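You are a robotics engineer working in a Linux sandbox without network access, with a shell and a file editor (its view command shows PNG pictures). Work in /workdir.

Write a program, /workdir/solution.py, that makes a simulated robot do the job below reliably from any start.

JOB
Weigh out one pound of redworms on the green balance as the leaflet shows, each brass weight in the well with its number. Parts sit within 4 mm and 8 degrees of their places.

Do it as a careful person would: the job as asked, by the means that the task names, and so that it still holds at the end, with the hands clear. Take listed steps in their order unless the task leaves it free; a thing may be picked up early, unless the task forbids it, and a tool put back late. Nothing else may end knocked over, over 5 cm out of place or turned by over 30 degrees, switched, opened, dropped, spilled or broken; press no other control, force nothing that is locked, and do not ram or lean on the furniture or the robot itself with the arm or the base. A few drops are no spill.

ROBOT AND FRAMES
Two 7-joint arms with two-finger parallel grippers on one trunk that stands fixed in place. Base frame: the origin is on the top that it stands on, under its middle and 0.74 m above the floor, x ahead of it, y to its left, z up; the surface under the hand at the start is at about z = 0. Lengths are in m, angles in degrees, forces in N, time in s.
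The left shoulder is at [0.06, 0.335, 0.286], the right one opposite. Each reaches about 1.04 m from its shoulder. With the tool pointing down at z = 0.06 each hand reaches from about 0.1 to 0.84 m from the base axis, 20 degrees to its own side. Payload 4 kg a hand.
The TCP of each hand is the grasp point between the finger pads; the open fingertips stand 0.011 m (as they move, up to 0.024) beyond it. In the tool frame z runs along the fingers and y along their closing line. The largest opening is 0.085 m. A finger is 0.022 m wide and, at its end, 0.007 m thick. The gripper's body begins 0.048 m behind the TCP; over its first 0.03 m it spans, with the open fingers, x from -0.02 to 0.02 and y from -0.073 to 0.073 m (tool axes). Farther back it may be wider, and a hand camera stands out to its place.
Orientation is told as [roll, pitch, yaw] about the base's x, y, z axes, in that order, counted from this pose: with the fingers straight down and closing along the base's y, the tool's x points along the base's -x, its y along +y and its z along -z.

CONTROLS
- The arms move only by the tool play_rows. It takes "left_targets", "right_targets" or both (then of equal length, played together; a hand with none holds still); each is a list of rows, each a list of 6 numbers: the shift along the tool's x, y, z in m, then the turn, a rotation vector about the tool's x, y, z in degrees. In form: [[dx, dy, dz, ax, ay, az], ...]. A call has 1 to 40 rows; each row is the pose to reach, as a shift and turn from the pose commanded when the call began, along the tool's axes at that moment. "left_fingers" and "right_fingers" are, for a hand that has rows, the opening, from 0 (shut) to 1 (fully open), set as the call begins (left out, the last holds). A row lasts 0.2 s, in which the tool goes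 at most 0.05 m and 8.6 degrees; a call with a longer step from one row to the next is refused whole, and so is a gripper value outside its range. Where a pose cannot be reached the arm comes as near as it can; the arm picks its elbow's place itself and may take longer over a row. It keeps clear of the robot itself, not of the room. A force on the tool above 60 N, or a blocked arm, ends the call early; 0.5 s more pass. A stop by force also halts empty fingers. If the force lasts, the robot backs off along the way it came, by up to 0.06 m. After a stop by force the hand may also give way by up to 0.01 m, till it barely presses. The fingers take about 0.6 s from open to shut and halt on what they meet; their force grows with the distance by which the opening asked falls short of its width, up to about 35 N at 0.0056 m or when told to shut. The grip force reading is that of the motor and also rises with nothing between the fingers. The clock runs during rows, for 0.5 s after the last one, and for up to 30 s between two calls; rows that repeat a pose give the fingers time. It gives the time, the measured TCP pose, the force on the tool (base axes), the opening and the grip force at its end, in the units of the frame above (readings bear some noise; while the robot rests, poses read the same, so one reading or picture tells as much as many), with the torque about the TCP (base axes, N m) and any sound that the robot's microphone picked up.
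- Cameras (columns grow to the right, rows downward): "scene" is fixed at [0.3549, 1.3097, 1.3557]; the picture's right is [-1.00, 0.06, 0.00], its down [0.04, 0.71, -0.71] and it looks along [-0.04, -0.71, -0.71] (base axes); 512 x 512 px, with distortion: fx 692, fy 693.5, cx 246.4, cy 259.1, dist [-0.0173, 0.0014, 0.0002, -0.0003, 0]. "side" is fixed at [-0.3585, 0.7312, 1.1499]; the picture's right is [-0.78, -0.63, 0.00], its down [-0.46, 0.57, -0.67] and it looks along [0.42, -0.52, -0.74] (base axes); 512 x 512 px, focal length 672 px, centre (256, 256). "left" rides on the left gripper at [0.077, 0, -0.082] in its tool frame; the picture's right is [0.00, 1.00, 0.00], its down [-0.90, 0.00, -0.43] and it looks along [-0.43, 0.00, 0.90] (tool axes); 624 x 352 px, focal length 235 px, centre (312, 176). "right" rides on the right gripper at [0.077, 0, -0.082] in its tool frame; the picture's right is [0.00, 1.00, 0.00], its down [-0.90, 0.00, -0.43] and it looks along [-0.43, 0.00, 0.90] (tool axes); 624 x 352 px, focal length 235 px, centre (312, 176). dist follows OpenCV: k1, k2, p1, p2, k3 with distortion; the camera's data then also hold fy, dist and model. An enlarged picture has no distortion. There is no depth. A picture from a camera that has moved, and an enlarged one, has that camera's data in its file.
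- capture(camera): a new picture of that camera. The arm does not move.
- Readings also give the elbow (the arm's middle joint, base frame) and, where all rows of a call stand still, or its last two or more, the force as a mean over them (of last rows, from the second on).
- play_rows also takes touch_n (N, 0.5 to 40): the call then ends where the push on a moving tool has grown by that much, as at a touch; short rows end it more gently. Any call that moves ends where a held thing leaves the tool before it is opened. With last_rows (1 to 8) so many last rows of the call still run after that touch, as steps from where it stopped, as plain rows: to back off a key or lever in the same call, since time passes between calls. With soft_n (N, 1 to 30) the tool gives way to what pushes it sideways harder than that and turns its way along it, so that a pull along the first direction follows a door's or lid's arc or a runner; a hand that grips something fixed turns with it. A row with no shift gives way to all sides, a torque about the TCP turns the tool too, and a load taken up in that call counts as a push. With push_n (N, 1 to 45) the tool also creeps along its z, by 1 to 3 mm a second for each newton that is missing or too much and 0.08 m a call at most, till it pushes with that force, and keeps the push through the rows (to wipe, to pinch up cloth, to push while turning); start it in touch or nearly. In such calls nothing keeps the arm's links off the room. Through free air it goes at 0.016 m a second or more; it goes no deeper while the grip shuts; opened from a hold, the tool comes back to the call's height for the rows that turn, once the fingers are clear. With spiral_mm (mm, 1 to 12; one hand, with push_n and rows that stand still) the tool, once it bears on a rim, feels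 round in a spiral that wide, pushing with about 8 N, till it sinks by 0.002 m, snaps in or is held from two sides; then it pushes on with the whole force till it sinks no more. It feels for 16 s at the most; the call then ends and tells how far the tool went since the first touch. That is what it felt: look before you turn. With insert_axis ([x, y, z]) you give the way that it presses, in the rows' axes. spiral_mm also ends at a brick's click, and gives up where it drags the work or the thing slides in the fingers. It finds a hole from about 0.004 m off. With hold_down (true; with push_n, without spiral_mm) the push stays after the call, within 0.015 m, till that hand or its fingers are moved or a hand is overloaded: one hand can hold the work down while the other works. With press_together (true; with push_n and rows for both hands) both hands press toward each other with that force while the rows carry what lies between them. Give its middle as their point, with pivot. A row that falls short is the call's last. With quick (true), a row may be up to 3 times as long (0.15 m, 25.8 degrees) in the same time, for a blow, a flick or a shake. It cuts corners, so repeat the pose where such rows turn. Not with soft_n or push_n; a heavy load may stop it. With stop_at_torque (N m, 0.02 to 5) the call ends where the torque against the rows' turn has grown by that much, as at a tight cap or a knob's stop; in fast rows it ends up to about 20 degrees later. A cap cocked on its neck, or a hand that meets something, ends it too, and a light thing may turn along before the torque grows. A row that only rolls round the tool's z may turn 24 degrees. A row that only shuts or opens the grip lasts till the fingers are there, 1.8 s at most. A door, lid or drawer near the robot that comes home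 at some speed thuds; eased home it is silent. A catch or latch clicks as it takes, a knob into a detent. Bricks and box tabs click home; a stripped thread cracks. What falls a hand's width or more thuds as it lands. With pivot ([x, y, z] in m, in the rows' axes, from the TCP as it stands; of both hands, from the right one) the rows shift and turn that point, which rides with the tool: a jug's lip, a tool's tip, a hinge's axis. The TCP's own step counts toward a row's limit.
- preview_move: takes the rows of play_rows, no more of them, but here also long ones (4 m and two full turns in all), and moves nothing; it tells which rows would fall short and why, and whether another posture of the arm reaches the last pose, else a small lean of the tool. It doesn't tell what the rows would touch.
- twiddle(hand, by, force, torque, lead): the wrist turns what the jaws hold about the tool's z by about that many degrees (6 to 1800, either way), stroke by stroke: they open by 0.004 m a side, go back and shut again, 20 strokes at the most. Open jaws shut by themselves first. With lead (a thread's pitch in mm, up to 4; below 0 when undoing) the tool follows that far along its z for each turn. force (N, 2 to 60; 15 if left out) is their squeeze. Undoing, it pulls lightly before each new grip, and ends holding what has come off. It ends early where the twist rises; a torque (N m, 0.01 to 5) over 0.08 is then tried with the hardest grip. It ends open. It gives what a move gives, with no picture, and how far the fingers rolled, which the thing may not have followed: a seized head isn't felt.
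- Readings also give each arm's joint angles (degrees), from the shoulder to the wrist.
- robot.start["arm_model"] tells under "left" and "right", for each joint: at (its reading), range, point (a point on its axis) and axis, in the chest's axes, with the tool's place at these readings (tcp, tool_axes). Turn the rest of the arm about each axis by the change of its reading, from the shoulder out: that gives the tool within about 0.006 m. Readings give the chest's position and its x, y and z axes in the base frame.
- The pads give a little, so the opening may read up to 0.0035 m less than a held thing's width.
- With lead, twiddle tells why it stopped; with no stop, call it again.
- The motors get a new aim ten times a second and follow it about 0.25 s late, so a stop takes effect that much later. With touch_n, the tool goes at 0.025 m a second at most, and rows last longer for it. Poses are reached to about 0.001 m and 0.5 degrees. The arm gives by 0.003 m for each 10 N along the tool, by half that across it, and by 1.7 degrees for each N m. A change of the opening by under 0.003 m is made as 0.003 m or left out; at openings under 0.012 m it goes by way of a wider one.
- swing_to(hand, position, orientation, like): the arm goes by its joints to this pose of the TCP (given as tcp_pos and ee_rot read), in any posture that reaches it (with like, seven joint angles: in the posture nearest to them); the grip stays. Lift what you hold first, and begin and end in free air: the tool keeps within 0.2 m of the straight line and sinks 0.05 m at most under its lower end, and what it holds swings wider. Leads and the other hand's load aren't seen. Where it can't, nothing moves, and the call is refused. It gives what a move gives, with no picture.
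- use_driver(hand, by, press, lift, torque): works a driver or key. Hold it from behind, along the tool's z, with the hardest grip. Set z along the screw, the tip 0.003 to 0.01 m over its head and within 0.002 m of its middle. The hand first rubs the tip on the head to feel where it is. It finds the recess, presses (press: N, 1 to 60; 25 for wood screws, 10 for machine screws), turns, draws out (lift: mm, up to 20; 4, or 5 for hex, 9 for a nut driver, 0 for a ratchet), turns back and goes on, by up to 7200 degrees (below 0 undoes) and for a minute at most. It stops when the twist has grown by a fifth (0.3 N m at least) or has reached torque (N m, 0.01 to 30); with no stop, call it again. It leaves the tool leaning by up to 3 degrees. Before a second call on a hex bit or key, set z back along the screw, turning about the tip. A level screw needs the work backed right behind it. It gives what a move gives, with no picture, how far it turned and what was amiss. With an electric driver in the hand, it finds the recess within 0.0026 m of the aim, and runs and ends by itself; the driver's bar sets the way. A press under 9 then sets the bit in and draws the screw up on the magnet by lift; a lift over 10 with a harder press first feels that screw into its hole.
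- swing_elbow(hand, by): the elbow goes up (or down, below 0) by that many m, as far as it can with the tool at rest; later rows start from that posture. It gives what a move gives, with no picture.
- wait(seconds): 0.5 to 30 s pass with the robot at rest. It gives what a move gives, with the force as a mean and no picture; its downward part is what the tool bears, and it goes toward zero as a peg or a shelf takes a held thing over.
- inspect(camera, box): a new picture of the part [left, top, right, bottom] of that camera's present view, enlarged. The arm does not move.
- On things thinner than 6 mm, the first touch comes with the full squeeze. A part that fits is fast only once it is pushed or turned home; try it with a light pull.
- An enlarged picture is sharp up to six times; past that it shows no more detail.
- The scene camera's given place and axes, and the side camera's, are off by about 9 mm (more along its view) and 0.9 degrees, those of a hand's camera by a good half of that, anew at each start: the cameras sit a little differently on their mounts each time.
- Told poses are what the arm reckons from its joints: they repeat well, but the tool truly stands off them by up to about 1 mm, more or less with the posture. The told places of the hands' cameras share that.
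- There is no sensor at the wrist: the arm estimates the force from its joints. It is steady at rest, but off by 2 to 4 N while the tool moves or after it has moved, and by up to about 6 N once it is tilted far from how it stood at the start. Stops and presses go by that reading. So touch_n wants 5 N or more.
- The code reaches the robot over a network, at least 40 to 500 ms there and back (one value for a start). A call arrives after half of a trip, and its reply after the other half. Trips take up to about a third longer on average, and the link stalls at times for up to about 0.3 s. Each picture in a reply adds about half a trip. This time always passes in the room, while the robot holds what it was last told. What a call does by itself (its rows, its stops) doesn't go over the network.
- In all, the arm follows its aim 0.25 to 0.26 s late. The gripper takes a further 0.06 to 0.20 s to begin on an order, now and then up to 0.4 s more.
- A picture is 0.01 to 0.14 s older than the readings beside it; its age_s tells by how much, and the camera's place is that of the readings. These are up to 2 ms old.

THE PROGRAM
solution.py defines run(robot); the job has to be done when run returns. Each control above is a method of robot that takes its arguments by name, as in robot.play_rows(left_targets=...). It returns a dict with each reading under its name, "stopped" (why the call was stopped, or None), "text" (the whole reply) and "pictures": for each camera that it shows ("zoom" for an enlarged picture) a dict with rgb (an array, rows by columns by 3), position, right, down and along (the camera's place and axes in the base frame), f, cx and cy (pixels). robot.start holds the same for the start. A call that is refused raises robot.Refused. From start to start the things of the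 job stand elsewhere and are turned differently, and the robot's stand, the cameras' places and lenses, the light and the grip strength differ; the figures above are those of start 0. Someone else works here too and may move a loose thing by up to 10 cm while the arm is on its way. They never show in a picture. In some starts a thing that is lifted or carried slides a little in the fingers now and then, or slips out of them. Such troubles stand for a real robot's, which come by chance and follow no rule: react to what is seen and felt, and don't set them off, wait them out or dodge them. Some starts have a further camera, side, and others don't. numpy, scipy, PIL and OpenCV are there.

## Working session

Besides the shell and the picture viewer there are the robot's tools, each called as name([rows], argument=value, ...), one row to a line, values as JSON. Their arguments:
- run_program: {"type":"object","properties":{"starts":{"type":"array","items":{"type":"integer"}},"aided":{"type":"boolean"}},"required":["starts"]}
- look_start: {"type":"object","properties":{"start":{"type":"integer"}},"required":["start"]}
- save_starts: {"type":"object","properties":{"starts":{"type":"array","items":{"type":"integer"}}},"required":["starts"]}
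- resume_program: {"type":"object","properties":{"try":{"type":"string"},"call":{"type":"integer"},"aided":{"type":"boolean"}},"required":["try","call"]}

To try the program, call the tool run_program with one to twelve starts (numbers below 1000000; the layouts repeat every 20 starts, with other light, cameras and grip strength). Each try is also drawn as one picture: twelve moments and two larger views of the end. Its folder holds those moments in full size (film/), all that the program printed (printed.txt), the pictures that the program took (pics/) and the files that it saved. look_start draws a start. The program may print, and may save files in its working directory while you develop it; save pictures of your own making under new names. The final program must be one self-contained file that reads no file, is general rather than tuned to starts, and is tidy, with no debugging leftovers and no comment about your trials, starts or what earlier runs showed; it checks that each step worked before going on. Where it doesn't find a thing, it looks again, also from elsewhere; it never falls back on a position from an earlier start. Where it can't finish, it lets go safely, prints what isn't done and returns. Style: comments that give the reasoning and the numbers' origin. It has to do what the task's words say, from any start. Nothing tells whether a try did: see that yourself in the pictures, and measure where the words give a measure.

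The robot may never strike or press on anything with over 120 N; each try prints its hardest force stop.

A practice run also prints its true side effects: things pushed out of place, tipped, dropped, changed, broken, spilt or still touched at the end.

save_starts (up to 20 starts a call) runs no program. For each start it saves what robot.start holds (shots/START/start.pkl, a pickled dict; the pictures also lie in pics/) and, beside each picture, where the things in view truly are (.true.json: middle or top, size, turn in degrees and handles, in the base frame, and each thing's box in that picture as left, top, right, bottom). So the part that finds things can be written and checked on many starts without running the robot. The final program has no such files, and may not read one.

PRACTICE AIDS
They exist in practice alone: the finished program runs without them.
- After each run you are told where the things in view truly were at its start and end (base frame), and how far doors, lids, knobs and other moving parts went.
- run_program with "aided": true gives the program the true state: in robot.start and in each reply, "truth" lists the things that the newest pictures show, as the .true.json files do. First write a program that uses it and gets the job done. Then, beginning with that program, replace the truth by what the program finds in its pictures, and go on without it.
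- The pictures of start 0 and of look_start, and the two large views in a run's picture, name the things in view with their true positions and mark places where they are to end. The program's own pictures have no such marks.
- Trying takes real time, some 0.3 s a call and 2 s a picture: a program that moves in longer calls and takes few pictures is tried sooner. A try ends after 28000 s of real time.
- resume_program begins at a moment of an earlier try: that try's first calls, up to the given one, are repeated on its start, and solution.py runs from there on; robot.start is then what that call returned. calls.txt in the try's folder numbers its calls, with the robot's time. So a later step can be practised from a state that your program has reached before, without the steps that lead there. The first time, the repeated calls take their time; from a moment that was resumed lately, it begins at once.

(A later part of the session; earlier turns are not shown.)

run_program(starts=[0,1,2,3,5,6,8,9,10,11,12,18], aided=true)

```text
start 0: the program ran to its end; ended at 968 s after 369 calls; force stops 0; side effects: none; picture: runs/009_start0/film.png
truly, at the start (base frame, m): green counter balance middle [0.428, 0.026, 0.069], turned 45.0 degrees; black weight plate middle [0.364, 0.264, 0.04], turned -9.0 degrees; white cup holder middle [0.502, -0.343, 0.04], turned 80.0 degrees; eight ounce weight middle [0.231, 0.18, 0.027], turned 101.0 degrees; four ounce weight middle [0.213, 0.46, 0.027], turned -106.0 degrees; two ounce weight middle [0.257, 0.461, 0.024], turned -9.0 degrees; two ounce weight middle [0.467, 0.3, 0.024], turned 13.0 degrees; redworm portion middle [0.373, -0.181, 0.041], turned 84.0 degrees; redworm portion middle [0.171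, -0.25, 0.037], turned 2.0 degrees; redworm portion middle [0.272, -0.202, 0.041], turned 170.0 degrees; redworm portion middle [0.253, -0.414, 0.041], turned 101.0 degrees; right pan carrier middle [0.488, 0.086, 0.072], turned to 0.0 degrees (shut -5.0, open 5.0); balance beam middle [0.428, 0.026, 0.046], turned to -0.0 degrees (shut -2.0, open 2.0); left pan carrier middle [0.368, -0.034, 0.072], turned to 0.0 degrees (shut -5.0, open 5.0); leaflet middle [0.68, 0.02, 0.133], turned -90.0 degrees; weights board middle [0.365, 0.349, 0.012], turned -85.0 degrees
truly, at the end (base frame, m): green counter balance middle [0.428, 0.026, 0.069], turned 45.0 degrees; black weight plate middle [0.368, -0.035, 0.107], turned 45.0 degrees; white cup holder middle [0.488, 0.086, 0.107], turned 135.0 degrees; eight ounce weight middle [0.324, -0.036, 0.113], turned 111.0 degrees; four ounce weight middle [0.368, 0.011, 0.11], turned 164.0 degrees; two ounce weight middle [0.369, -0.08, 0.107], turned -98.0 degrees; two ounce weight middle [0.413, -0.035, 0.107], turned -32.0 degrees; redworm portion middle [0.443, 0.086, 0.124], turned 54.0 degrees; redworm portion middle [0.534, 0.086, 0.124], turned -81.0 degrees; redworm portion middle [0.489, 0.04, 0.124], turned 66.0 degrees; redworm portion middle [0.488, 0.13, 0.124], turned 28.0 degrees; weights board middle [0.365, 0.349, 0.012], turned -85.0 degrees; portions board middle [0.358, -0.302, 0.012], turned -97.0 degrees
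truly, parts that move: right pan carrier turns from -5 (shut) to 5 (open) degrees: 0 at the start, -2.2 to 2.2 on the way, 0.1 at the end; balance beam turns from -2 (shut) to 2 (open) degrees: -0 at the start, -2.2 to 2.2 on the way, -0.1 at the end; left pan carrier turns from -5 (shut) to 5 (open) degrees: 0 at the start, -2.2 to 2.2 on the way, 0.1 at the end
One pound of redworms is weighed out.
calls 369 time 968 cpu 177

start 1: the program ran to its end; ended at 912 s after 359 calls; force stops 0; side effects: none; picture: runs/009_start1/film.png
truly, at the start (base frame, m): green counter balance middle [0.354, 0.005, 0.069], turned 178.0 degrees; black weight plate middle [0.37, 0.415, 0.04], turned -105.0 degrees; white cup holder middle [0.443, -0.271, 0.04], turned -117.0 degrees; eight ounce weight middle [0.171, 0.363, 0.031], turned -52.0 degrees; four ounce weight middle [0.103, 0.242, 0.018], turned -177.0 degrees; two ounce weight middle [0.236, 0.421, 0.024], turned 32.0 degrees; two ounce weight middle [0.498, 0.348, 0.024], turned 169.0 degrees; redworm portion middle [0.401, -0.119, 0.041], turned 8.0 degrees; redworm portion middle [0.148, -0.312, 0.037], turned 58.0 degrees; redworm portion middle [0.276, -0.257, 0.041], turned -174.0 degrees; redworm portion middle [0.249, -0.166, 0.041], turned 17.0 degrees; left pan carrier middle [0.439, 0.001, 0.072], turned to 0.0 degrees (shut -5.0, open 5.0); portions board middle [0.335, -0.233, 0.012], turned -84.0 degrees; leaflet middle [0.631, 0.074, 0.133], turned -90.0 degrees; balance beam middle [0.354, 0.005, 0.046], turned to -0.0 degrees (shut -2.0, open 2.0); right pan carrier middle [0.269, 0.009, 0.072], turned to 0.0 degrees (shut -5.0, open 5.0)
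truly, at the end (base frame, m): green counter balance middle [0.354, 0.005, 0.069], turned 178.0 degrees; black weight plate middle [0.438, 0.001, 0.107], turned 177.0 degrees; white cup holder middle [0.269, 0.009, 0.107], turned -92.0 degrees; eight ounce weight middle [0.469, -0.032, 0.113], turned -10.0 degrees; four ounce weight middle [0.405, -0.029, 0.11], turned 106.0 degrees; two ounce weight middle [0.472, 0.032, 0.107], turned 75.0 degrees; two ounce weight middle [0.408, 0.035, 0.107], turned 122.0 degrees; redworm portion middle [0.301, -0.024, 0.124], turned 96.0 degrees; redworm portion middle [0.24, 0.042, 0.124], turned 170.0 degrees; redworm portion middle [0.236, -0.022, 0.124], turned 168.0 degrees; redworm portion middle [0.302, 0.04, 0.124], turned -46.0 degrees; weights board middle [0.34, 0.385, 0.012], turned -90.0 degrees; portions board middle [0.335, -0.233, 0.012], turned -84.0 degrees
truly, parts that move: left pan carrier turns from -5 (shut) to 5 (open) degrees: 0 at the start, -2.2 to 2.2 on the way, 0.2 at the end; balance beam turns from -2 (shut) to 2 (open) degrees: -0 at the start, -2.2 to 2.2 on the way, -0.2 at the end; right pan carrier turns from -5 (shut) to 5 (open) degrees: 0 at the start, -2.2 to 2.2 on the way, 0.2 at the end
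One pound of redworms is weighed out.
calls 359 time 912 cpu 186

start 2: the program ran to its end; ended at 1125 s after 411 calls; force stops 0; side effects: none; picture: runs/009_start2/film.png
truly, at the start (base frame, m): green counter balance middle [0.382, 0.044, 0.069], turned -34.0 degrees; black weight plate middle [0.432, 0.461, 0.04], turned -35.0 degrees; white cup holder middle [0.535, -0.298, 0.04], turned 15.0 degrees; eight ounce weight middle [0.21, 0.324, 0.026], turned 149.0 degrees; four ounce weight middle [0.143, 0.243, 0.018], turned 34.0 degrees; two ounce weight middle [0.247, 0.449, 0.024], turned -37.0 degrees; two ounce weight middle [0.49, 0.325, 0.024], turned 130.0 degrees; redworm portion middle [0.512, -0.14, 0.041], turned -129.0 degrees; redworm portion middle [0.235, -0.151, 0.041], turned 79.0 degrees; redworm portion middle [0.286, -0.239, 0.041], turned -68.0 degrees; redworm portion middle [0.198, -0.258, 0.037], turned -83.0 degrees; left pan carrier middle [0.311, 0.091, 0.072], turned to 0.0 degrees (shut -5.0, open 5.0); right pan carrier middle [0.453, -0.003, 0.072], turned to 0.0 degrees (shut -5.0, open 5.0); balance beam middle [0.382, 0.044, 0.046], turned to -0.0 degrees (shut -2.0, open 2.0); portions board middle [0.387, -0.245, 0.012], turned -88.0 degrees; leaflet middle [0.68, 0.07, 0.133], turned -90.0 degrees
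truly, at the end (base frame, m): green counter balance middle [0.382, 0.044, 0.069], turned -34.0 degrees; black weight plate middle [0.312, 0.091, 0.107], turned -34.0 degrees; white cup holder middle [0.453, -0.004, 0.107], turned 56.0 degrees; eight ounce weight middle [0.304, 0.136, 0.114], turned -152.0 degrees; four ounce weight middle [0.356, 0.099, 0.11], turned -16.0 degrees; two ounce weight middle [0.268, 0.083, 0.107], turned -123.0 degrees; two ounce weight middle [0.321, 0.047, 0.107], turned 80.0 degrees; redworm portion middle [0.444, 0.041, 0.124], turned -87.0 degrees; redworm portion middle [0.409, -0.013, 0.124], turned 15.0 degrees; redworm portion middle [0.497, 0.005, 0.124], turned -133.0 degrees; redworm portion middle [0.462, -0.048, 0.124], turned -4.0 degrees; weights board middle [0.394, 0.393, 0.012], turned -89.0 degrees; portions board middle [0.387, -0.245, 0.012], turned -88.0 degrees
truly, parts that move: left pan carrier turns from -5 (shut) to 5 (open) degrees: 0 at the start, -2 to 2.2 on the way, 0 at the end; right pan carrier turns from -5 (shut) to 5 (open) degrees: 0 at the start, -2 to 2.2 on the way, 0 at the end; balance beam turns from -2 (shut) to 2 (open) degrees: -0 at the start, -2.2 to 2 on the way, -0 at the end
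Setback: the fingers did not close on the 2 oz weight as they should.
Setback: the cup of redworms could not be lifted.
Setback: the cup of redworms slipped out of the fingers.
One pound of redworms is weighed out.
calls 411 time 1125 cpu 252

start 3: the program ran to its end; ended at 1053 s after 415 calls; force stops 0; side effects: none; picture: runs/009_start3/film.png
truly, at the start (base frame, m): green counter balance middle [0.314, -0.102, 0.069], turned 37.0 degrees; black weight plate middle [0.441, 0.297, 0.04], turned -95.0 degrees; white cup holder middle [0.518, -0.437, 0.04], turned 34.0 degrees; eight ounce weight middle [0.105, 0.121, 0.022], turned 63.0 degrees; four ounce weight middle [0.245, 0.365, 0.027], turned 117.0 degrees; two ounce weight middle [0.182, 0.25, 0.01], turned 44.0 degrees; two ounce weight middle [0.393, 0.157, 0.024], turned -56.0 degrees; redworm portion middle [0.507, 0.014, 0.032], turned 63.0 degrees; redworm portion middle [0.178, -0.299, 0.037], turned 45.0 degrees; redworm portion middle [0.171, -0.452, 0.032], turned -7.0 degrees; redworm portion middle [0.31, -0.395, 0.041], turned 44.0 degrees; portions board middle [0.367, -0.413, 0.012], turned -92.0 degrees; leaflet middle [0.681, -0.068, 0.133], turned -89.0 degrees; right pan carrier middle [0.382, -0.051, 0.072], turned to 0.0 degrees (shut -5.0, open 5.0); left pan carrier middle [0.246, -0.153, 0.072], turned to 0.0 degrees (shut -5.0, open 5.0); balance beam middle [0.314, -0.102, 0.046], turned to -0.0 degrees (shut -2.0, open 2.0)
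truly, at the end (base frame, m): green counter balance middle [0.314, -0.102, 0.069], turned 37.0 degrees; black weight plate middle [0.246, -0.154, 0.107], turned 37.0 degrees; white cup holder middle [0.382, -0.05, 0.107], turned 127.0 degrees; eight ounce weight middle [0.202, -0.148, 0.114], turned 62.0 degrees; four ounce weight middle [0.253, -0.109, 0.11], turned 123.0 degrees; two ounce weight middle [0.241, -0.199, 0.107], turned 43.0 degrees; two ounce weight middle [0.292, -0.16, 0.107], turned -94.0 degrees; redworm portion middle [0.339, -0.044, 0.124], turned 10.0 degrees; redworm portion middle [0.427, -0.056, 0.124], turned 0.0 degrees; redworm portion middle [0.389, -0.005, 0.124], turned 76.0 degrees; redworm portion middle [0.376, -0.095, 0.124], turned 92.0 degrees; portions board middle [0.367, -0.413, 0.012], turned -92.0 degrees
truly, parts that move: right pan carrier turns from -5 (shut) to 5 (open) degrees: 0 at the start, -2 to 2.2 on the way, 0.1 at the end; left pan carrier turns from -5 (shut) to 5 (open) degrees: 0 at the start, -2 to 2.2 on the way, 0.1 at the end; balance beam turns from -2 (shut) to 2 (open) degrees: -0 at the start, -2.2 to 2 on the way, -0.1 at the end
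Setback: the 8 oz weight slipped out of the fingers.
One pound of redworms is weighed out.
calls 415 time 1053 cpu 220

start 5: the program ran to its end; ended at 1060 s after 406 calls; force stops 0; side effects: none; picture: runs/009_start5/film.png
truly, at the start (base frame, m): green counter balance middle [0.416, 0.194, 0.069], turned 22.0 degrees; black weight plate middle [0.419, 0.662, 0.04], turned 79.0 degrees; white cup holder middle [0.459, -0.234, 0.04], turned 8.0 degrees; eight ounce weight middle [0.251, 0.644, 0.031], turned -61.0 degrees; four ounce weight middle [0.258, 0.579, 0.027], turned 135.0 degrees; two ounce weight middle [0.104, 0.427, 0.015], turned -35.0 degrees; two ounce weight middle [0.521, 0.579, 0.024], turned 82.0 degrees; redworm portion middle [0.493, 0.036, 0.041], turned -62.0 degrees; redworm portion middle [0.2, 0.042, 0.037], turned -174.0 degrees; redworm portion middle [0.122, -0.064, 0.032], turned 169.0 degrees; redworm portion middle [0.27, -0.205, 0.041], turned 100.0 degrees; left pan carrier middle [0.338, 0.161, 0.072], turned to 0.0 degrees (shut -5.0, open 5.0); weights board middle [0.39, 0.557, 0.012], turned -91.0 degrees; portions board middle [0.39, -0.095, 0.012], turned -90.0 degrees; balance beam middle [0.416, 0.194, 0.046], turned to -0.0 degrees (shut -2.0, open 2.0); right pan carrier middle [0.495, 0.226, 0.072], turned to 0.0 degrees (shut -5.0, open 5.0)
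truly, at the end (base frame, m): green counter balance middle [0.416, 0.194, 0.069], turned 22.0 degrees; black weight plate middle [0.338, 0.161, 0.107], turned 22.0 degrees; white cup holder middle [0.495, 0.227, 0.107], turned -68.0 degrees; eight ounce weight middle [0.297, 0.178, 0.114], turned -159.0 degrees; four ounce weight middle [0.356, 0.203, 0.11], turned 62.0 degrees; two ounce weight middle [0.38, 0.143, 0.107], turned 28.0 degrees; redworm portion middle [0.453, 0.244, 0.124], turned -54.0 degrees; redworm portion middle [0.478, 0.186, 0.124], turned -62.0 degrees; redworm portion middle [0.512, 0.268, 0.124], turned 15.0 degrees; redworm portion middle [0.537, 0.209, 0.124], turned -73.0 degrees; weights board middle [0.39, 0.557, 0.012], turned -91.0 degrees; portions board middle [0.39, -0.095, 0.012], turned -90.0 degrees
truly, parts that move: left pan carrier turns from -5 (shut) to 5 (open) degrees: 0 at the start, -1 to 2.2 on the way, 0.1 at the end; balance beam turns from -2 (shut) to 2 (open) degrees: -0 at the start, -2.2 to 1 on the way, -0.1 at the end; right pan carrier turns from -5 (shut) to 5 (open) degrees: 0 at the start, -1 to 2.2 on the way, 0.1 at the end
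Setback: the 4 oz weight slipped out of the fingers.
Setback: the cup of redworms slipped out of the fingers.
One pound of redworms is weighed out.
calls 406 time 1060 cpu 215

start 6: the program ran to its end; ended at 1130 s after 403 calls; force stops 0; side effects: none; picture: runs/009_start6/film.png
truly, at the start (base frame, m): green counter balance middle [0.368, 0.053, 0.069], turned -23.0 degrees; black weight plate middle [0.363, 0.491, 0.038], turned 171.0 degrees; white cup holder middle [0.503, -0.287, 0.04], turned 85.0 degrees; eight ounce weight middle [0.259, 0.214, 0.031], turned 77.0 degrees; four ounce weight middle [0.226, 0.271, 0.027], turned -75.0 degrees; two ounce weight middle [0.158, 0.191, 0.015], turned -16.0 degrees; two ounce weight middle [0.473, 0.407, 0.024], turned 93.0 degrees; redworm portion middle [0.402, -0.159, 0.041], turned -85.0 degrees; redworm portion middle [0.158, -0.198, 0.032], turned 77.0 degrees; redworm portion middle [0.264, -0.323, 0.041], turned -64.0 degrees; redworm portion middle [0.276, -0.495, 0.026], turned 177.0 degrees; right pan carrier middle [0.446, 0.02, 0.072], turned to 0.0 degrees (shut -5.0, open 5.0); left pan carrier middle [0.29, 0.086, 0.072], turned to 0.0 degrees (shut -5.0, open 5.0); balance beam middle [0.368, 0.053, 0.046], turned to -0.0 degrees (shut -2.0, open 2.0); weights board middle [0.39, 0.335, 0.012], turned -90.0 degrees; portions board middle [0.39, -0.295, 0.012], turned -90.0 degrees
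truly, at the end (base frame, m): green counter balance middle [0.368, 0.053, 0.069], turned -23.0 degrees; black weight plate middle [0.29, 0.086, 0.107], turned -23.0 degrees; white cup holder middle [0.447, 0.02, 0.107], turned 157.0 degrees; eight ounce weight middle [0.273, 0.126, 0.114], turned 69.0 degrees; four ounce weight middle [0.332, 0.102, 0.11], turned -98.0 degrees; two ounce weight middle [0.248, 0.068, 0.107], turned 36.0 degrees; two ounce weight middle [0.307, 0.044, 0.107], turned 41.0 degrees; redworm portion middle [0.429, 0.063, 0.124], turned -13.0 degrees; redworm portion middle [0.49, 0.037, 0.124], turned 158.0 degrees; redworm portion middle [0.405, 0.002, 0.124], turned -12.0 degrees; redworm portion middle [0.464, -0.021, 0.124], turned 54.0 degrees; weights board middle [0.39, 0.335, 0.012], turned -90.0 degrees; portions board middle [0.39, -0.295, 0.012], turned -90.0 degrees
truly, parts that move: right pan carrier turns from -5 (shut) to 5 (open) degrees: 0 at the start, -2.2 to 2.2 on the way, 0.1 at the end; left pan carrier turns from -5 (shut) to 5 (open) degrees: 0 at the start, -2.2 to 2.2 on the way, 0.1 at the end; balance beam turns from -2 (shut) to 2 (open) degrees: -0 at the start, -2.2 to 2.2 on the way, -0.1 at the end
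Setback: the 8 oz weight slipped out of the fingers.
Setback: the hand was stopped short of the cup of redworms.
Setback: there is nowhere to set the cup of redworms down.
One pound of redworms is weighed out.
calls 403 time 1130 cpu 253

start 8: the program ran to its end; ended at 1230 s after 463 calls; force stops 0; side effects: none; picture: runs/009_start8/film.png
truly, at the start (base frame, m): green counter balance middle [0.379, 0.049, 0.069], turned 6.0 degrees; black weight plate middle [0.559, 0.393, 0.04], turned -78.0 degrees; white cup holder middle [0.484, -0.385, 0.041], turned 102.0 degrees; eight ounce weight middle [0.212, 0.407, 0.027], turned 129.0 degrees; four ounce weight middle [0.268, 0.467, 0.027], turned -171.0 degrees; two ounce weight middle [0.29, 0.295, 0.024], turned -23.0 degrees; two ounce weight middle [0.5, 0.278, 0.024], turned -40.0 degrees; redworm portion middle [0.497, -0.191, 0.041], turned 47.0 degrees; redworm portion middle [0.252, -0.155, 0.041], turned -147.0 degrees; redworm portion middle [0.2, -0.282, 0.037], turned -127.0 degrees; redworm portion middle [0.297, -0.304, 0.041], turned 53.0 degrees; right pan carrier middle [0.464, 0.058, 0.072], turned to 0.0 degrees (shut -5.0, open 5.0); weights board middle [0.395, 0.347, 0.012], turned -90.0 degrees; balance beam middle [0.379, 0.049, 0.046], turned to -0.0 degrees (shut -2.0, open 2.0); left pan carrier middle [0.294, 0.04, 0.072], turned to 0.0 degrees (shut -5.0, open 5.0); leaflet middle [0.68, 0.02, 0.133], turned -90.0 degrees
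truly, at the end (base frame, m): green counter balance middle [0.379, 0.049, 0.069], turned 6.0 degrees; black weight plate middle [0.295, 0.04, 0.107], turned 6.0 degrees; white cup holder middle [0.464, 0.058, 0.107], turned -174.0 degrees; eight ounce weight middle [0.26, 0.067, 0.114], turned 154.0 degrees; four ounce weight middle [0.324, 0.074, 0.11], turned 116.0 degrees; two ounce weight middle [0.267, 0.005, 0.107], turned -77.0 degrees; two ounce weight middle [0.33, 0.011, 0.107], turned -83.0 degrees; redworm portion middle [0.429, 0.088, 0.124], turned 101.0 degrees; redworm portion middle [0.435, 0.023, 0.124], turned 146.0 degrees; redworm portion middle [0.499, 0.03, 0.124], turned -172.0 degrees; redworm portion middle [0.492, 0.093, 0.124], turned 86.0 degrees; weights board middle [0.395, 0.347, 0.012], turned -90.0 degrees; portions board middle [0.39, -0.295, 0.012], turned -90.0 degrees
truly, parts that move: right pan carrier turns from -5 (shut) to 5 (open) degrees: 0 at the start, -2.2 to 2.2 on the way, 0.1 at the end; balance beam turns from -2 (shut) to 2 (open) degrees: -0 at the start, -2.2 to 2.2 on the way, -0.1 at the end; left pan carrier turns from -5 (shut) to 5 (open) degrees: 0 at the start, -2.2 to 2.2 on the way, 0.1 at the end
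Setback: the fingers did not close on the 2 oz weight as they should.
Setback: the cup of redworms slipped out of the fingers.
Setback: something is in the way of the cup of redworms.
Setback: the cup of redworms slipped out of the fingers.
One pound of redworms is weighed out.
calls 463 time 1230 cpu 274

start 9: the program ran to its end; ended at 941 s after 390 calls; force stops 0; side effects: none; picture: runs/009_start9/film.png
truly, at the start (base frame, m): green counter balance middle [0.272, -0.041, 0.069], turned -136.0 degrees; black weight plate middle [0.405, 0.428, 0.039], turned -82.0 degrees; white cup holder middle [0.455, -0.433, 0.041], turned 64.0 degrees; eight ounce weight middle [0.271, 0.219, 0.031], turned 68.0 degrees; four ounce weight middle [0.206, 0.435, 0.027], turned 115.0 degrees; two ounce weight middle [0.178, 0.336, 0.024], turned -74.0 degrees; two ounce weight middle [0.381, 0.267, 0.024], turned 107.0 degrees; redworm portion middle [0.466, -0.123, 0.032], turned 143.0 degrees; redworm portion middle [0.157, -0.353, 0.037], turned 132.0 degrees; redworm portion middle [0.18, -0.236, 0.041], turned -44.0 degrees; redworm portion middle [0.257, -0.378, 0.041], turned -91.0 degrees; leaflet middle [0.63, -0.03, 0.133], turned -90.0 degrees; portions board middle [0.344, -0.346, 0.012], turned -90.0 degrees; left pan carrier middle [0.334, 0.018, 0.072], turned to 0.0 degrees (shut -5.0, open 5.0); right pan carrier middle [0.21, -0.1, 0.072], turned to 0.0 degrees (shut -5.0, open 5.0); balance beam middle [0.272, -0.041, 0.046], turned to -0.0 degrees (shut -2.0, open 2.0)
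truly, at the end (base frame, m): green counter balance middle [0.272, -0.041, 0.069], turned -136.0 degrees; black weight plate middle [0.334, 0.017, 0.107], turned -136.0 degrees; white cup holder middle [0.211, -0.1, 0.107], turned 134.0 degrees; eight ounce weight middle [0.379, 0.016, 0.114], turned 26.0 degrees; four ounce weight middle [0.333, -0.028, 0.11], turned 24.0 degrees; two ounce weight middle [0.335, 0.062, 0.107], turned -30.0 degrees; two ounce weight middle [0.29, 0.018, 0.107], turned 60.0 degrees; redworm portion middle [0.255, -0.101, 0.124], turned 112.0 degrees; redworm portion middle [0.165, -0.099, 0.124], turned 87.0 degrees; redworm portion middle [0.21, -0.146, 0.124], turned -27.0 degrees; redworm portion middle [0.211, -0.054, 0.124], turned 27.0 degrees; portions board middle [0.344, -0.346, 0.012], turned -90.0 degrees; weights board middle [0.33, 0.287, 0.012], turned -96.0 degrees
truly, parts that move: left pan carrier turns from -5 (shut) to 5 (open) degrees: 0 at the start, -1.6 to 2.2 on the way, 0.1 at the end; right pan carrier turns from -5 (shut) to 5 (open) degrees: 0 at the start, -1.6 to 2.2 on the way, 0.1 at the end; balance beam turns from -2 (shut) to 2 (open) degrees: -0 at the start, -2.2 to 1.6 on the way, -0.1 at the end
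Setback: the 8 oz weight slipped out of the fingers.
One pound of redworms is weighed out.
calls 390 time 941 cpu 201

start 10: the program ran to its end; ended at 1205 s after 443 calls; force stops 0; side effects: none; picture: runs/009_start10/film.png
truly, at the start (base frame, m): green counter balance middle [0.338, 0.046, 0.069], turned 42.0 degrees; black weight plate middle [0.366, 0.306, 0.04], turned 105.0 degrees; white cup holder middle [0.477, -0.325, 0.041], turned 105.0 degrees; eight ounce weight middle [0.272, 0.515, 0.031], turned 150.0 degrees; four ounce weight middle [0.192, 0.496, 0.027], turned 147.0 degrees; two ounce weight middle [0.162, 0.33, 0.024], turned -59.0 degrees; two ounce weight middle [0.533, 0.433, 0.01], turned -85.0 degrees; redworm portion middle [0.31, -0.142, 0.041], turned 59.0 degrees; redworm portion middle [0.155, -0.376, 0.038], turned -7.0 degrees; redworm portion middle [0.116, -0.241, 0.026], turned -94.0 degrees; redworm portion middle [0.262, -0.37, 0.041], turned -54.0 degrees; right pan carrier middle [0.401, 0.102, 0.072], turned to 0.0 degrees (shut -5.0, open 5.0); balance beam middle [0.338, 0.046, 0.046], turned to -0.0 degrees (shut -2.0, open 2.0); leaflet middle [0.627, 0.083, 0.133], turned -90.0 degrees; portions board middle [0.34, -0.245, 0.012], turned -90.0 degrees; left pan carrier middle [0.275, -0.011, 0.072], turned to 0.0 degrees (shut -5.0, open 5.0)
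truly, at the end (base frame, m): green counter balance middle [0.338, 0.046, 0.069], turned 42.0 degrees; black weight plate middle [0.274, -0.01, 0.107], turned 41.0 degrees; white cup holder middle [0.402, 0.103, 0.107], turned 132.0 degrees; eight ounce weight middle [0.229, -0.008, 0.114], turned 42.0 degrees; four ounce weight middle [0.277, 0.035, 0.11], turned 40.0 degrees; two ounce weight middle [0.32, -0.014, 0.107], turned -30.0 degrees; two ounce weight middle [0.272, -0.056, 0.107], turned 42.0 degrees; redworm portion middle [0.357, 0.105, 0.124], turned 26.0 degrees; redworm portion middle [0.404, 0.149, 0.124], turned 19.0 degrees; redworm portion middle [0.447, 0.101, 0.124], turned -140.0 degrees; redworm portion middle [0.4, 0.057, 0.128], turned -90.0 degrees; weights board middle [0.329, 0.395, 0.012], turned -93.0 degrees; portions board middle [0.34, -0.245, 0.012], turned -90.0 degrees
truly, parts that move: right pan carrier turns from -5 (shut) to 5 (open) degrees: 0 at the start, -2.2 to 2.2 on the way, 0.1 at the end; balance beam turns from -2 (shut) to 2 (open) degrees: -0 at the start, -2.2 to 2.2 on the way, -0.1 at the end; left pan carrier turns from -5 (shut) to 5 (open) degrees: 0 at the start, -2.2 to 2.2 on the way, 0.1 at the end
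One pound of redworms is weighed out.
calls 443 time 1204 cpu 266

start 11: the program ran to its end; ended at 837 s after 254 calls; force stops 0; side effects: none; picture: runs/009_start11/film.png
truly, at the start (base frame, m): green counter balance middle [0.384, 0.062, 0.069], turned -176.0 degrees; black weight plate middle [0.414, 0.456, 0.04], turned -27.0 degrees; white cup holder middle [0.493, -0.36, 0.04], turned -178.0 degrees; eight ounce weight middle [0.316, 0.294, 0.031], turned 43.0 degrees; four ounce weight middle [0.22, 0.315, 0.027], turned -9.0 degrees; two ounce weight middle [0.288, 0.474, 0.024], turned 136.0 degrees; two ounce weight middle [0.48, 0.319, 0.024], turned -77.0 degrees; redworm portion middle [0.408, -0.099, 0.026], turned 152.0 degrees; redworm portion middle [0.329, -0.278, 0.041], turned 90.0 degrees; redworm portion middle [0.236, -0.309, 0.041], turned 77.0 degrees; redworm portion middle [0.139, -0.202, 0.032], turned -153.0 degrees; left pan carrier middle [0.469, 0.068, 0.072], turned to 0.0 degrees (shut -5.0, open 5.0); balance beam middle [0.384, 0.062, 0.046], turned to -0.0 degrees (shut -2.0, open 2.0); right pan carrier middle [0.299, 0.056, 0.072], turned to 0.0 degrees (shut -5.0, open 5.0); portions board middle [0.39, -0.295, 0.012], turned -90.0 degrees; leaflet middle [0.68, 0.02, 0.133], turned -90.0 degrees
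truly, at the end (base frame, m): green counter balance middle [0.384, 0.062, 0.069], turned -176.0 degrees; black weight plate middle [0.469, 0.067, 0.104], turned -176.0 degrees; white cup holder middle [0.463, -0.3, 0.04], turned -144.0 degrees; eight ounce weight middle [0.316, 0.294, 0.031], turned 43.0 degrees; four ounce weight middle [0.22, 0.315, 0.027], turned -9.0 degrees; two ounce weight middle [0.288, 0.474, 0.024], turned 136.0 degrees; two ounce weight middle [0.48, 0.319, 0.024], turned -77.0 degrees; redworm portion middle [0.408, -0.099, 0.026], turned 152.0 degrees; redworm portion middle [0.329, -0.278, 0.041], turned 90.0 degrees; redworm portion middle [0.236, -0.309, 0.041], turned 77.0 degrees; redworm portion middle [0.139, -0.202, 0.032], turned -153.0 degrees; weights board middle [0.381, 0.355, 0.012], turned -85.0 degrees; portions board middle [0.39, -0.295, 0.012], turned -90.0 degrees
truly, parts that move: left pan carrier turns from -5 (shut) to 5 (open) degrees: 0 at the start, -2.2 to 2.2 on the way, 2.2 at the end; balance beam turns from -2 (shut) to 2 (open) degrees: -0 at the start, -2.2 to 2.2 on the way, -2.2 at the end; right pan carrier turns from -5 (shut) to 5 (open) degrees: 0 at the start, -2.2 to 2.2 on the way, 2.2 at the end
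Setback: the white cup holder would not go into its place.
Not in place: black weight plate, white cup holder, 8 oz weight, 4 oz weight, 2 oz weight, 2 oz weight, cup of redworms, cup of redworms, cup of redworms, cup of redworms.
calls 254 time 837 cpu 189

start 12: the program ran to its end; ended at 1570 s after 525 calls; force stops 0; side effects: none; picture: runs/009_start12/film.png
truly, at the start (base frame, m): green counter balance middle [0.356, 0.051, 0.069], turned -141.0 degrees; black weight plate middle [0.453, 0.419, 0.04], turned 81.0 degrees; white cup holder middle [0.404, -0.445, 0.04], turned -68.0 degrees; eight ounce weight middle [0.238, 0.428, 0.031], turned 41.0 degrees; four ounce weight middle [0.186, 0.367, 0.014], turned 88.0 degrees; two ounce weight middle [0.3, 0.438, 0.024], turned 55.0 degrees; two ounce weight middle [0.487, 0.316, 0.024], turned 27.0 degrees; redworm portion middle [0.516, -0.191, 0.037], turned -118.0 degrees; redworm portion middle [0.18, -0.302, 0.037], turned -115.0 degrees; redworm portion middle [0.282, -0.253, 0.041], turned 96.0 degrees; redworm portion middle [0.227, -0.425, 0.041], turned -143.0 degrees; left pan carrier middle [0.422, 0.105, 0.072], turned to 0.0 degrees (shut -5.0, open 5.0); balance beam middle [0.356, 0.051, 0.046], turned to -0.0 degrees (shut -2.0, open 2.0); right pan carrier middle [0.29, -0.003, 0.072], turned to 0.0 degrees (shut -5.0, open 5.0); portions board middle [0.369, -0.324, 0.012], turned -101.0 degrees; leaflet middle [0.679, -0.013, 0.133], turned -89.0 degrees
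truly, at the end (base frame, m): green counter balance middle [0.356, 0.051, 0.069], turned -141.0 degrees; black weight plate middle [0.422, 0.105, 0.107], turned -141.0 degrees; white cup holder middle [0.29, -0.003, 0.107], turned 40.0 degrees; eight ounce weight middle [0.468, 0.1, 0.114], turned -9.0 degrees; four ounce weight middle [0.418, 0.06, 0.11], turned -103.0 degrees; two ounce weight middle [0.427, 0.15, 0.107], turned 3.0 degrees; two ounce weight middle [0.379, 0.109, 0.107], turned -8.0 degrees; redworm portion middle [0.334, -0.007, 0.124], turned -53.0 degrees; redworm portion middle [0.244, 0.002, 0.124], turned -131.0 degrees; redworm portion middle [0.294, 0.042, 0.124], turned 82.0 degrees; redworm portion middle [0.286, -0.048, 0.124], turned -61.0 degrees; weights board middle [0.39, 0.335, 0.012], turned -90.0 degrees; portions board middle [0.369, -0.324, 0.012], turned -101.0 degrees
truly, parts that move: left pan carrier turns from -5 (shut) to 5 (open) degrees: 0 at the start, -1.4 to 2.2 on the way, 0.1 at the end; balance beam turns from -2 (shut) to 2 (open) degrees: -0 at the start, -2.2 to 1.4 on the way, -0.1 at the end; right pan carrier turns from -5 (shut) to 5 (open) degrees: 0 at the start, -1.4 to 2.2 on the way, 0.1 at the end
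Setback: the 4 oz weight slipped out of the fingers.
Setback: the 4 oz weight slipped out of the fingers.
Setback: the cup of redworms slipped out of the fingers.
Setback: the fingers did not close on the cup of redworms as they should.
Setback: the cup of redworms slipped out of the fingers.
Setback: the cup of redworms slipped out of the fingers.
One pound of redworms is weighed out.
calls 525 time 1570 cpu 298

start 18: the program ran to its end; ended at 58 s after 18 calls; force stops 0; side effects: none; picture: runs/009_start18/film.png
truly, at the start (base frame, m): green counter balance middle [0.253, -0.037, 0.069], turned -30.0 degrees; black weight plate middle [0.414, 0.424, 0.04], turned -13.0 degrees; white cup holder middle [0.473, -0.415, 0.041], turned 78.0 degrees; eight ounce weight middle [0.047, 0.182, 0.022], turned 105.0 degrees; four ounce weight middle [0.233, 0.37, 0.027], turned -173.0 degrees; two ounce weight middle [0.29, 0.217, 0.024], turned 145.0 degrees; two ounce weight middle [0.416, 0.228, 0.024], turned 156.0 degrees; redworm portion middle [0.465, -0.09, 0.032], turned -69.0 degrees; redworm portion middle [0.153, -0.3, 0.037], turned -68.0 degrees; redworm portion middle [0.254, -0.213, 0.041], turned -163.0 degrees; redworm portion middle [0.226, -0.481, 0.041], turned -122.0 degrees; right pan carrier middle [0.327, -0.08, 0.072], turned to 0.0 degrees (shut -5.0, open 5.0); portions board middle [0.34, -0.345, 0.012], turned -90.0 degrees; balance beam middle [0.253, -0.037, 0.046], turned to -0.0 degrees (shut -2.0, open 2.0); left pan carrier middle [0.179, 0.006, 0.072], turned to 0.0 degrees (shut -5.0, open 5.0); leaflet middle [0.63, -0.03, 0.133], turned -90.0 degrees
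truly, at the end (base frame, m): green counter balance middle [0.253, -0.037, 0.069], turned -30.0 degrees; black weight plate middle [0.414, 0.424, 0.04], turned -13.0 degrees; white cup holder middle [0.473, -0.415, 0.041], turned 78.0 degrees; eight ounce weight middle [0.047, 0.182, 0.022], turned 105.0 degrees; four ounce weight middle [0.233, 0.37, 0.027], turned -173.0 degrees; two ounce weight middle [0.29, 0.217, 0.024], turned 145.0 degrees; two ounce weight middle [0.416, 0.228, 0.024], turned 156.0 degrees; redworm portion middle [0.465, -0.09, 0.032], turned -69.0 degrees; redworm portion middle [0.153, -0.3, 0.037], turned -68.0 degrees; redworm portion middle [0.254, -0.213, 0.041], turned -163.0 degrees; redworm portion middle [0.226, -0.481, 0.041], turned -122.0 degrees; portions board middle [0.34, -0.345, 0.012], turned -90.0 degrees; right pan carrier middle [0.327, -0.08, 0.072], turned to 0.0 degrees (shut -5.0, open 5.0); balance beam middle [0.253, -0.037, 0.046], turned to -0.0 degrees (shut -2.0, open 2.0); weights board middle [0.34, 0.285, 0.012], turned -90.0 degrees; left pan carrier middle [0.179, 0.006, 0.072], turned to 0.0 degrees (shut -5.0, open 5.0)
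truly, parts that move: right pan carrier turns from -5 (shut) to 5 (open) degrees: 0 at the start, 0 to 0 on the way, 0 at the end; balance beam turns from -2 (shut) to 2 (open) degrees: -0 at the start, -0 to -0 on the way, -0 at the end; left pan carrier turns from -5 (shut) to 5 (open) degrees: 0 at the start, 0 to 0 on the way, 0 at the end
Setback: no room to park the right arm.
Not in place: black weight plate, white cup holder, 8 oz weight, 4 oz weight, 2 oz weight, 2 oz weight, cup of redworms, cup of redworms, cup of redworms, cup of redworms.
calls 18 time 58 cpu 11
```

```bash
cd /workdir; echo == 18; cut -c1-200 runs/009_start18/diag.txt; cat runs/009_start18/calls.txt | cut -c1-220; echo == 11; cut -c1-205 runs/009_start11/diag.txt | sed -n 14,100p
```

```text
== 18
[  1    5.2s]    rows right 19 {} tcp (427.8,-185.1,312.1) F [1.1, -0.1, 0.6] w 0.0852 g 0.0
[  2   11.0s]    rows right 12 {} tcp (492.2,-121.1,312.1) F [-0.3, 0.6, -1.2] w 0.0852 g 0.1
[  3   18.3s]    rows right 19 {} tcp (598.3,-120.4,206.3) F [-0.2, 0.1, -1.3] w 0.0852 g 0.0
[  3   18.3s] SETBACK no room to park the right arm [] @ ['first_look', 'survey', 'park']
[  4   23.4s]    rows right 7 {} tcp (598.0,-120.7,256.9) F [-0.1, -0.9, -0.5] w 0.0852 g 0.1
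1 5.2 s play_rows
2 11.0 s play_rows
3 18.3 s play_rows
4 23.4 s play_rows
5 25.9 s swing_to
6 29.8 s swing_to
7 31.0 s swing_to
8 33.2 s swing_to
9 36.3 s swing_to
10 38.3 s swing_to
11 42.7 s swing_to
12 45.1 s swing_to
13 46.6 s swing_to
14 48.4 s swing_to
15 51.1 s swing_to
16 53.6 s swing_to
17 56.3 s swing_to
18 57.9 s swing_to
== 11
[ 93  353.6s] FIRST LOOK missing [] cal ['(-1.1,-1.0,1.9)', '(-2.0,0.7,-10.8)']
[ 93  353.6s] PLAN (2s) left black wei at(413.3,455.9,40.1) tilt 0.1 yaw -26.9 cost 0.60 hold lean 0 z 60 w 14 open 28 final True goal(468.6,67.4,77.0)
[ 96  363.4s] refit ok  0.75 green bal at(386.1,63.3,67.8) tilt 0.0 yaw -175.8 moved(-0.8,1.9,-1.2) 0.1deg views [96] | err(2.1,1.3,-1.2) true tilt 0 yaw -176.0
[ 98  370.5s] refit ok  0.89 black wei at(413.2,456.3,40.9) tilt 0.3 yaw -26.8 moved(-0.1,0.4,0.8) 0.2deg views [98] | err(-0.8,0.3,0.9) true tilt 0 yaw -27.0
[ 99  373.2s]    rows left 5 {'left_fingers': 0.329} tcp (413.3,455.5,139.1) F [1.1, 0.5, -1.3] w 0.0284 g 0.0
[100  376.7s]    rows left 7 {'touch_n': 7} tcp (413.8,456.3,70.9) F [1.2, 1.6, -1.7] w 0.0284 g 0.1
[101  378.8s]    rows left 5 {'left_fingers': 0.0} tcp (413.7,456.2,71.2) F [1.8, 0.9, 0.4] w 0.0135 g 36.1
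[102  381.6s]    rows left 11 {} tcp (413.7,456.1,155.7) F [1.5, -0.7, -3.5] w 0.0135 g 35.5
[103  381.6s] refit ok  0.94 black wei at(413.5,456.5,125.7) tilt 0.1 yaw -26.9 moved(0.4,-0.1,-0.4) 0.4deg views [103] | err(-1.5,0.5,0.7) true tilt 0 yaw -27.0
[103  381.6s] gauge slid (-0.1,0.4,0.4) [ 0.2 -0.4  0. ] lag (-0.3,0.8,-0.5)
[107  391.3s] refit ok  0.92 black wei at(467.2,70.3,183.8) tilt 0.2 yaw -175.5 moved(-0.2,-0.1,0.1) 0.1deg views [107] | err(-1.8,1.3,1.8) true tilt 0 yaw -176.0
[107  391.3s] gauge slid (-0.0,0.2,-0.1) [-0.1  0.  -0.1] lag (1.1,0.2,-0.1)
[108  395.1s]    rows left 6 {'touch_n': 7} tcp (469.2,68.7,147.8) F [-0.2, -0.1, -2.2] w 0.0135 g 36.2
[109  395.1s] refit ok  0.93 black wei at(468.1,69.5,118.5) tilt 0.2 yaw -175.9 moved(-0.1,0.0,0.1) 0.1deg views [109] | err(-1.9,1.5,1.5) true tilt 0 yaw -176.0
[109  395.1s] gauge slid (-0.1,0.1,-0.1) [0.  0.1 0. ] lag (1.0,0.5,0.4)
[110  397.5s]    rows left 6 {'touch_n': 10} tcp (468.8,68.2,135.1) F [1.2, 1.1, 1.3] w 0.0135 g 35.4
[111  400.2s]    rows left 5 {'left_fingers': 0.247} tcp (468.8,68.2,135.0) F [1.3, 0.6, -1.2] w 0.0211 g 0.0
[112  402.7s]    rows left 9 {} tcp (468.6,68.8,202.6) F [1.2, 1.1, -1.2] w 0.0211 g 0.1
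[113  405.0s]    rows left 5 {'left_fingers': 1.0} tcp (468.6,68.8,202.5) F [1.4, 1.2, -1.1] w 0.0848 g 0.0
[114  405.0s] refit ok  0.92 black wei at(467.8,68.8,105.3) tilt 0.0 yaw -175.9 moved(-0.3,0.7,2.3) 0.2deg views [114] | err(-1.2,1.8,1.3) true tilt 0 yaw -176.0
[116  410.9s] PLAN (4s) right white cup at(493.5,-360.1,40.3) tilt 0.4 yaw 1.7 cost 0.61 hold lean 0 z 60 w 14 open 28 final True goal(298.3,56.8,78.8)
[119  420.4s] refit ok  0.72 green bal at(387.2,65.8,67.9) tilt 0.0 yaw -175.7 moved(1.1,2.5,0.0) 0.1deg views [119] | err(3.2,3.8,-1.1) true tilt 0 yaw -176.0
[121  425.9s] refit ok  0.92 white cup at(493.5,-360.8,40.5) tilt 0.4 yaw 1.8 moved(0.0,-0.7,0.1) 0.1deg views [121] | err(0.5,-0.8,0.5) true tilt 0 yaw -178.0
[122  428.6s]    rows right 5 {'right_fingers': 0.329} tcp (493.7,-359.5,140.3) F [-1.4, 3.1, 1.3] w 0.0281 g 0.0
[123  432.1s]    rows right 6 {'touch_n': 7} tcp (492.5,-359.2,69.9) F [-0.7, 1.4, 1.7] w 0.0281 g 0.1
[124  434.2s]    rows right 5 {'right_fingers': 0.0} tcp (492.5,-359.3,69.9) F [-0.9, 1.0, 1.9] w 0.0139 g 35.8
[125  437.1s]    rows right 11 {} tcp (492.1,-358.0,154.2) F [-0.7, 0.7, -2.4] w 0.0139 g 35.3
[126  437.1s] refit ok  0.92 white cup at(492.7,-358.5,124.7) tilt 0.4 yaw 2.1 moved(-0.2,0.9,-0.1) 0.5deg views [126] | err(0.7,-0.5,-0.3) true tilt 0 yaw -178.0
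[126  437.1s] gauge slid (0.1,-0.9,0.1) [ 0.3  0.2 -0.3] lag (-0.4,-1.0,-0.4)
[130  444.2s] refit ok  0.92 white cup at(300.2,58.8,183.8) tilt 0.2 yaw 94.4 moved(0.0,0.0,-0.0) 0.1deg views [130] | err(1.2,-1.2,-0.2) true tilt 0 yaw -86.0
[130  444.2s] gauge slid (0.0,0.0,0.0) [-0.1  0.  -0. ] lag (0.6,-0.6,-0.1)
[131  448.1s]    rows right 6 {'touch_n': 7} tcp (299.9,59.5,148.0) F [-0.2, 1.5, 2.6] w 0.0139 g 36.3
[132  448.1s] refit ok  0.93 white cup at(300.1,59.3,118.5) tilt 0.4 yaw 94.4 moved(0.0,0.0,-0.0) 0.2deg views [132] | err(1.1,-0.7,-0.5) true tilt 0 yaw -86.0
[132  448.1s] gauge slid (0.0,0.0,0.0) [-0.2  0.1 -0. ] lag (0.8,-1.2,0.6)
[133  450.4s] STOPPED play_rows stopped in row 6 (right hand): the force on the tool changed by as much as was asked; the commanded pose now lies on the row's line, as far along as the tool got
[133  450.4s]    rows right 6 {'touch_n': 10} tcp (299.3,59.5,142.4) F [1.2, 0.2, 1.4] w 0.0139 g 35.5
[134  451.9s]    rows right 4 {} tcp (298.8,59.9,156.0) F [-0.1, 1.4, -1.5] w 0.0139 g 35.5
[135  452.9s]    rows right 1 {'touch_n': 7} tcp (299.2,60.7,146.8) F [1.9, 0.7, 1.8] w 0.0139 g 36.0
[136  452.9s] refit ok  0.93 white cup at(299.0,60.5,117.7) tilt 3.3 yaw 94.5 moved(-0.1,0.5,0.2) 3.5deg views [136] | err(1.0,-0.5,0.7) true tilt 3 yaw -86.0
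[136  452.9s] gauge slid (0.5,0.1,-0.2) [-0.5  3.5 -0.4] lag (-0.2,-1.3,0.2)
[137  455.2s] STOPPED play_rows stopped in row 6 (right hand): the force on the tool changed by as much as was asked; the commanded pose now lies on the row's line, as far along as the tool got
[137  455.2s]    rows right 6 {'touch_n': 10} tcp (299.2,60.9,142.6) F [1.3, -0.4, 1.7] w 0.0139 g 35.7
[138  456.7s]    rows right 4 {} tcp (298.5,60.4,155.7) F [-0.1, 0.8, -0.8] w 0.0139 g 35.7
[139  457.7s]    rows right 1 {'touch_n': 7} tcp (298.3,59.9,146.6) F [2.1, 1.5, 3.1] w 0.0139 g 35.8
[140  457.7s] refit ok  0.89 white cup at(298.5,58.6,117.2) tilt 3.2 yaw 95.0 moved(-0.2,0.5,0.1) 3.3deg views [140] | err(0.5,-0.4,0.2) true tilt 3 yaw -85.0
[140  457.7s] gauge slid (0.5,-0.0,-0.1) [-0.2  3.3 -0.4] lag (0.5,-0.2,-0.6)
[141  460.1s] STOPPED play_rows stopped in row 6 (right hand): the force on the tool changed by as much as was asked; the commanded pose now lies on the row's line, as far along as the tool got
[141  460.1s]    rows right 7 {'touch_n': 10} tcp (300.4,62.4,142.5) F [-1.2, -0.1, 2.8] w 0.0139 g 35.4
[142  461.6s]    rows right 4 {} tcp (300.1,62.0,156.4) F [-1.2, 0.7, -1.6] w 0.0139 g 35.8
[143  462.8s]    rows right 1 {'touch_n': 7} tcp (298.9,62.7,148.0) F [-0.8, 0.8, 2.1] w 0.0139 g 35.8
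[144  462.8s] refit ok  0.88 white cup at(299.2,60.2,118.3) tilt 1.4 yaw 94.3 moved(-0.0,0.2,-0.0) 1.2deg views [144] | err(1.2,-0.8,0.3) true tilt 2 yaw -86.0
[144  462.8s] gauge slid (0.2,0.1,0.0) [-0.2  1.2 -0.1] lag (-0.2,-0.5,-0.0)
[145  465.0s] STOPPED play_rows stopped in row 6 (right hand): the force on the tool changed by as much as was asked; the commanded pose now lies on the row's line, as far along as the tool got
[145  465.0s]    rows right 6 {'touch_n': 10} tcp (298.2,63.8,142.8) F [-0.9, -0.2, 1.2] w 0.0139 g 35.6
[146  466.5s]    rows right 4 {} tcp (298.2,63.6,155.9) F [-1.1, 0.8, -1.7] w 0.0139 g 35.8
[147  467.6s]    rows right 1 {'touch_n': 7} tcp (298.8,61.2,146.8) F [-0.9, 2.2, 2.4] w 0.0139 g 36.0
[148  467.6s] refit ok  0.89 white cup at(299.6,58.1,117.5) tilt 1.3 yaw 94.3 moved(-0.1,0.2,0.1) 1.4deg views [148] | err(0.6,-0.9,-0.5) true tilt 1 yaw -86.0
[148  467.6s] gauge slid (0.2,0.0,-0.1) [ 0.   1.4 -0.1] lag (0.9,-0.2,-0.7)
[149  470.2s] STOPPED play_rows stopped in row 6 (right hand): the force on the tool changed by as much as was asked; the commanded pose now lies on the row's line, as far along as the tool got
[149  470.2s]    rows right 6 {'touch_n': 10} tcp (299.2,61.6,139.7) F [0.9, 0.9, 1.9] w 0.0139 g 35.6
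[150  471.6s]    rows right 4 {} tcp (297.9,62.5,153.8) F [0.1, 0.3, -1.4] w 0.0139 g 35.7
[150  471.6s] SETBACK the white cup holder would not go into its place ['green balance'] @ ['carry_out', 'put', 'lower']
[151  472.9s]    rows right 3 {} tcp (298.3,62.2,170.7) F [-1.1, 0.6, -1.7] w 0.0139 g 35.5
[153  478.1s] STOPPED swing_to stopped (right hand): the held thing left the tool; the commanded pose is now the measured one
[154  480.5s]    rows right 5 {'right_fingers': 1.0} tcp (464.8,-308.9,209.5) F [-1.1, 1.1, 1.5] w 0.0851 g 0.0
[166  518.7s] identify 0.49 green bal at(211.0,51.0,70.1) tilt 0.0 yaw 4.2 views [164, 166] | err(-173.0,-11.0,1.1) true tilt 0 yaw -176.0
[172  543.1s] identify 0.97 white cup at(463.3,-301.1,40.0) tilt 0.0 yaw 35.7 views [170, 172] | err(0.3,-1.1,-0.0) true tilt 0 yaw -144.0
[178  568.5s] identify 0.92 black wei at(467.7,68.9,104.0) tilt 0.3 yaw -175.9 views [176, 178] | err(-1.3,1.9,0.0) true tilt 0 yaw -176.0
[194  634.4s] identify 0.46 green bal at(211.1,51.2,70.2) tilt 0.0 yaw 4.2 views [192, 194] | err(-172.9,-10.8,1.2) true tilt 0 yaw -176.0
[224  739.7s] identify 0.46 green bal at(306.8,-32.6,69.1) tilt 0.0 yaw 94.2 views [222, 224] | err(-77.2,-94.6,0.1) true tilt 0 yaw -176.0
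[251  827.1s] identify 0.44 green bal at(293.3,145.3,69.5) tilt 0.0 yaw -86.7 views [249, 251] | err(-90.7,83.3,0.5) true tilt 0 yaw -176.0
```

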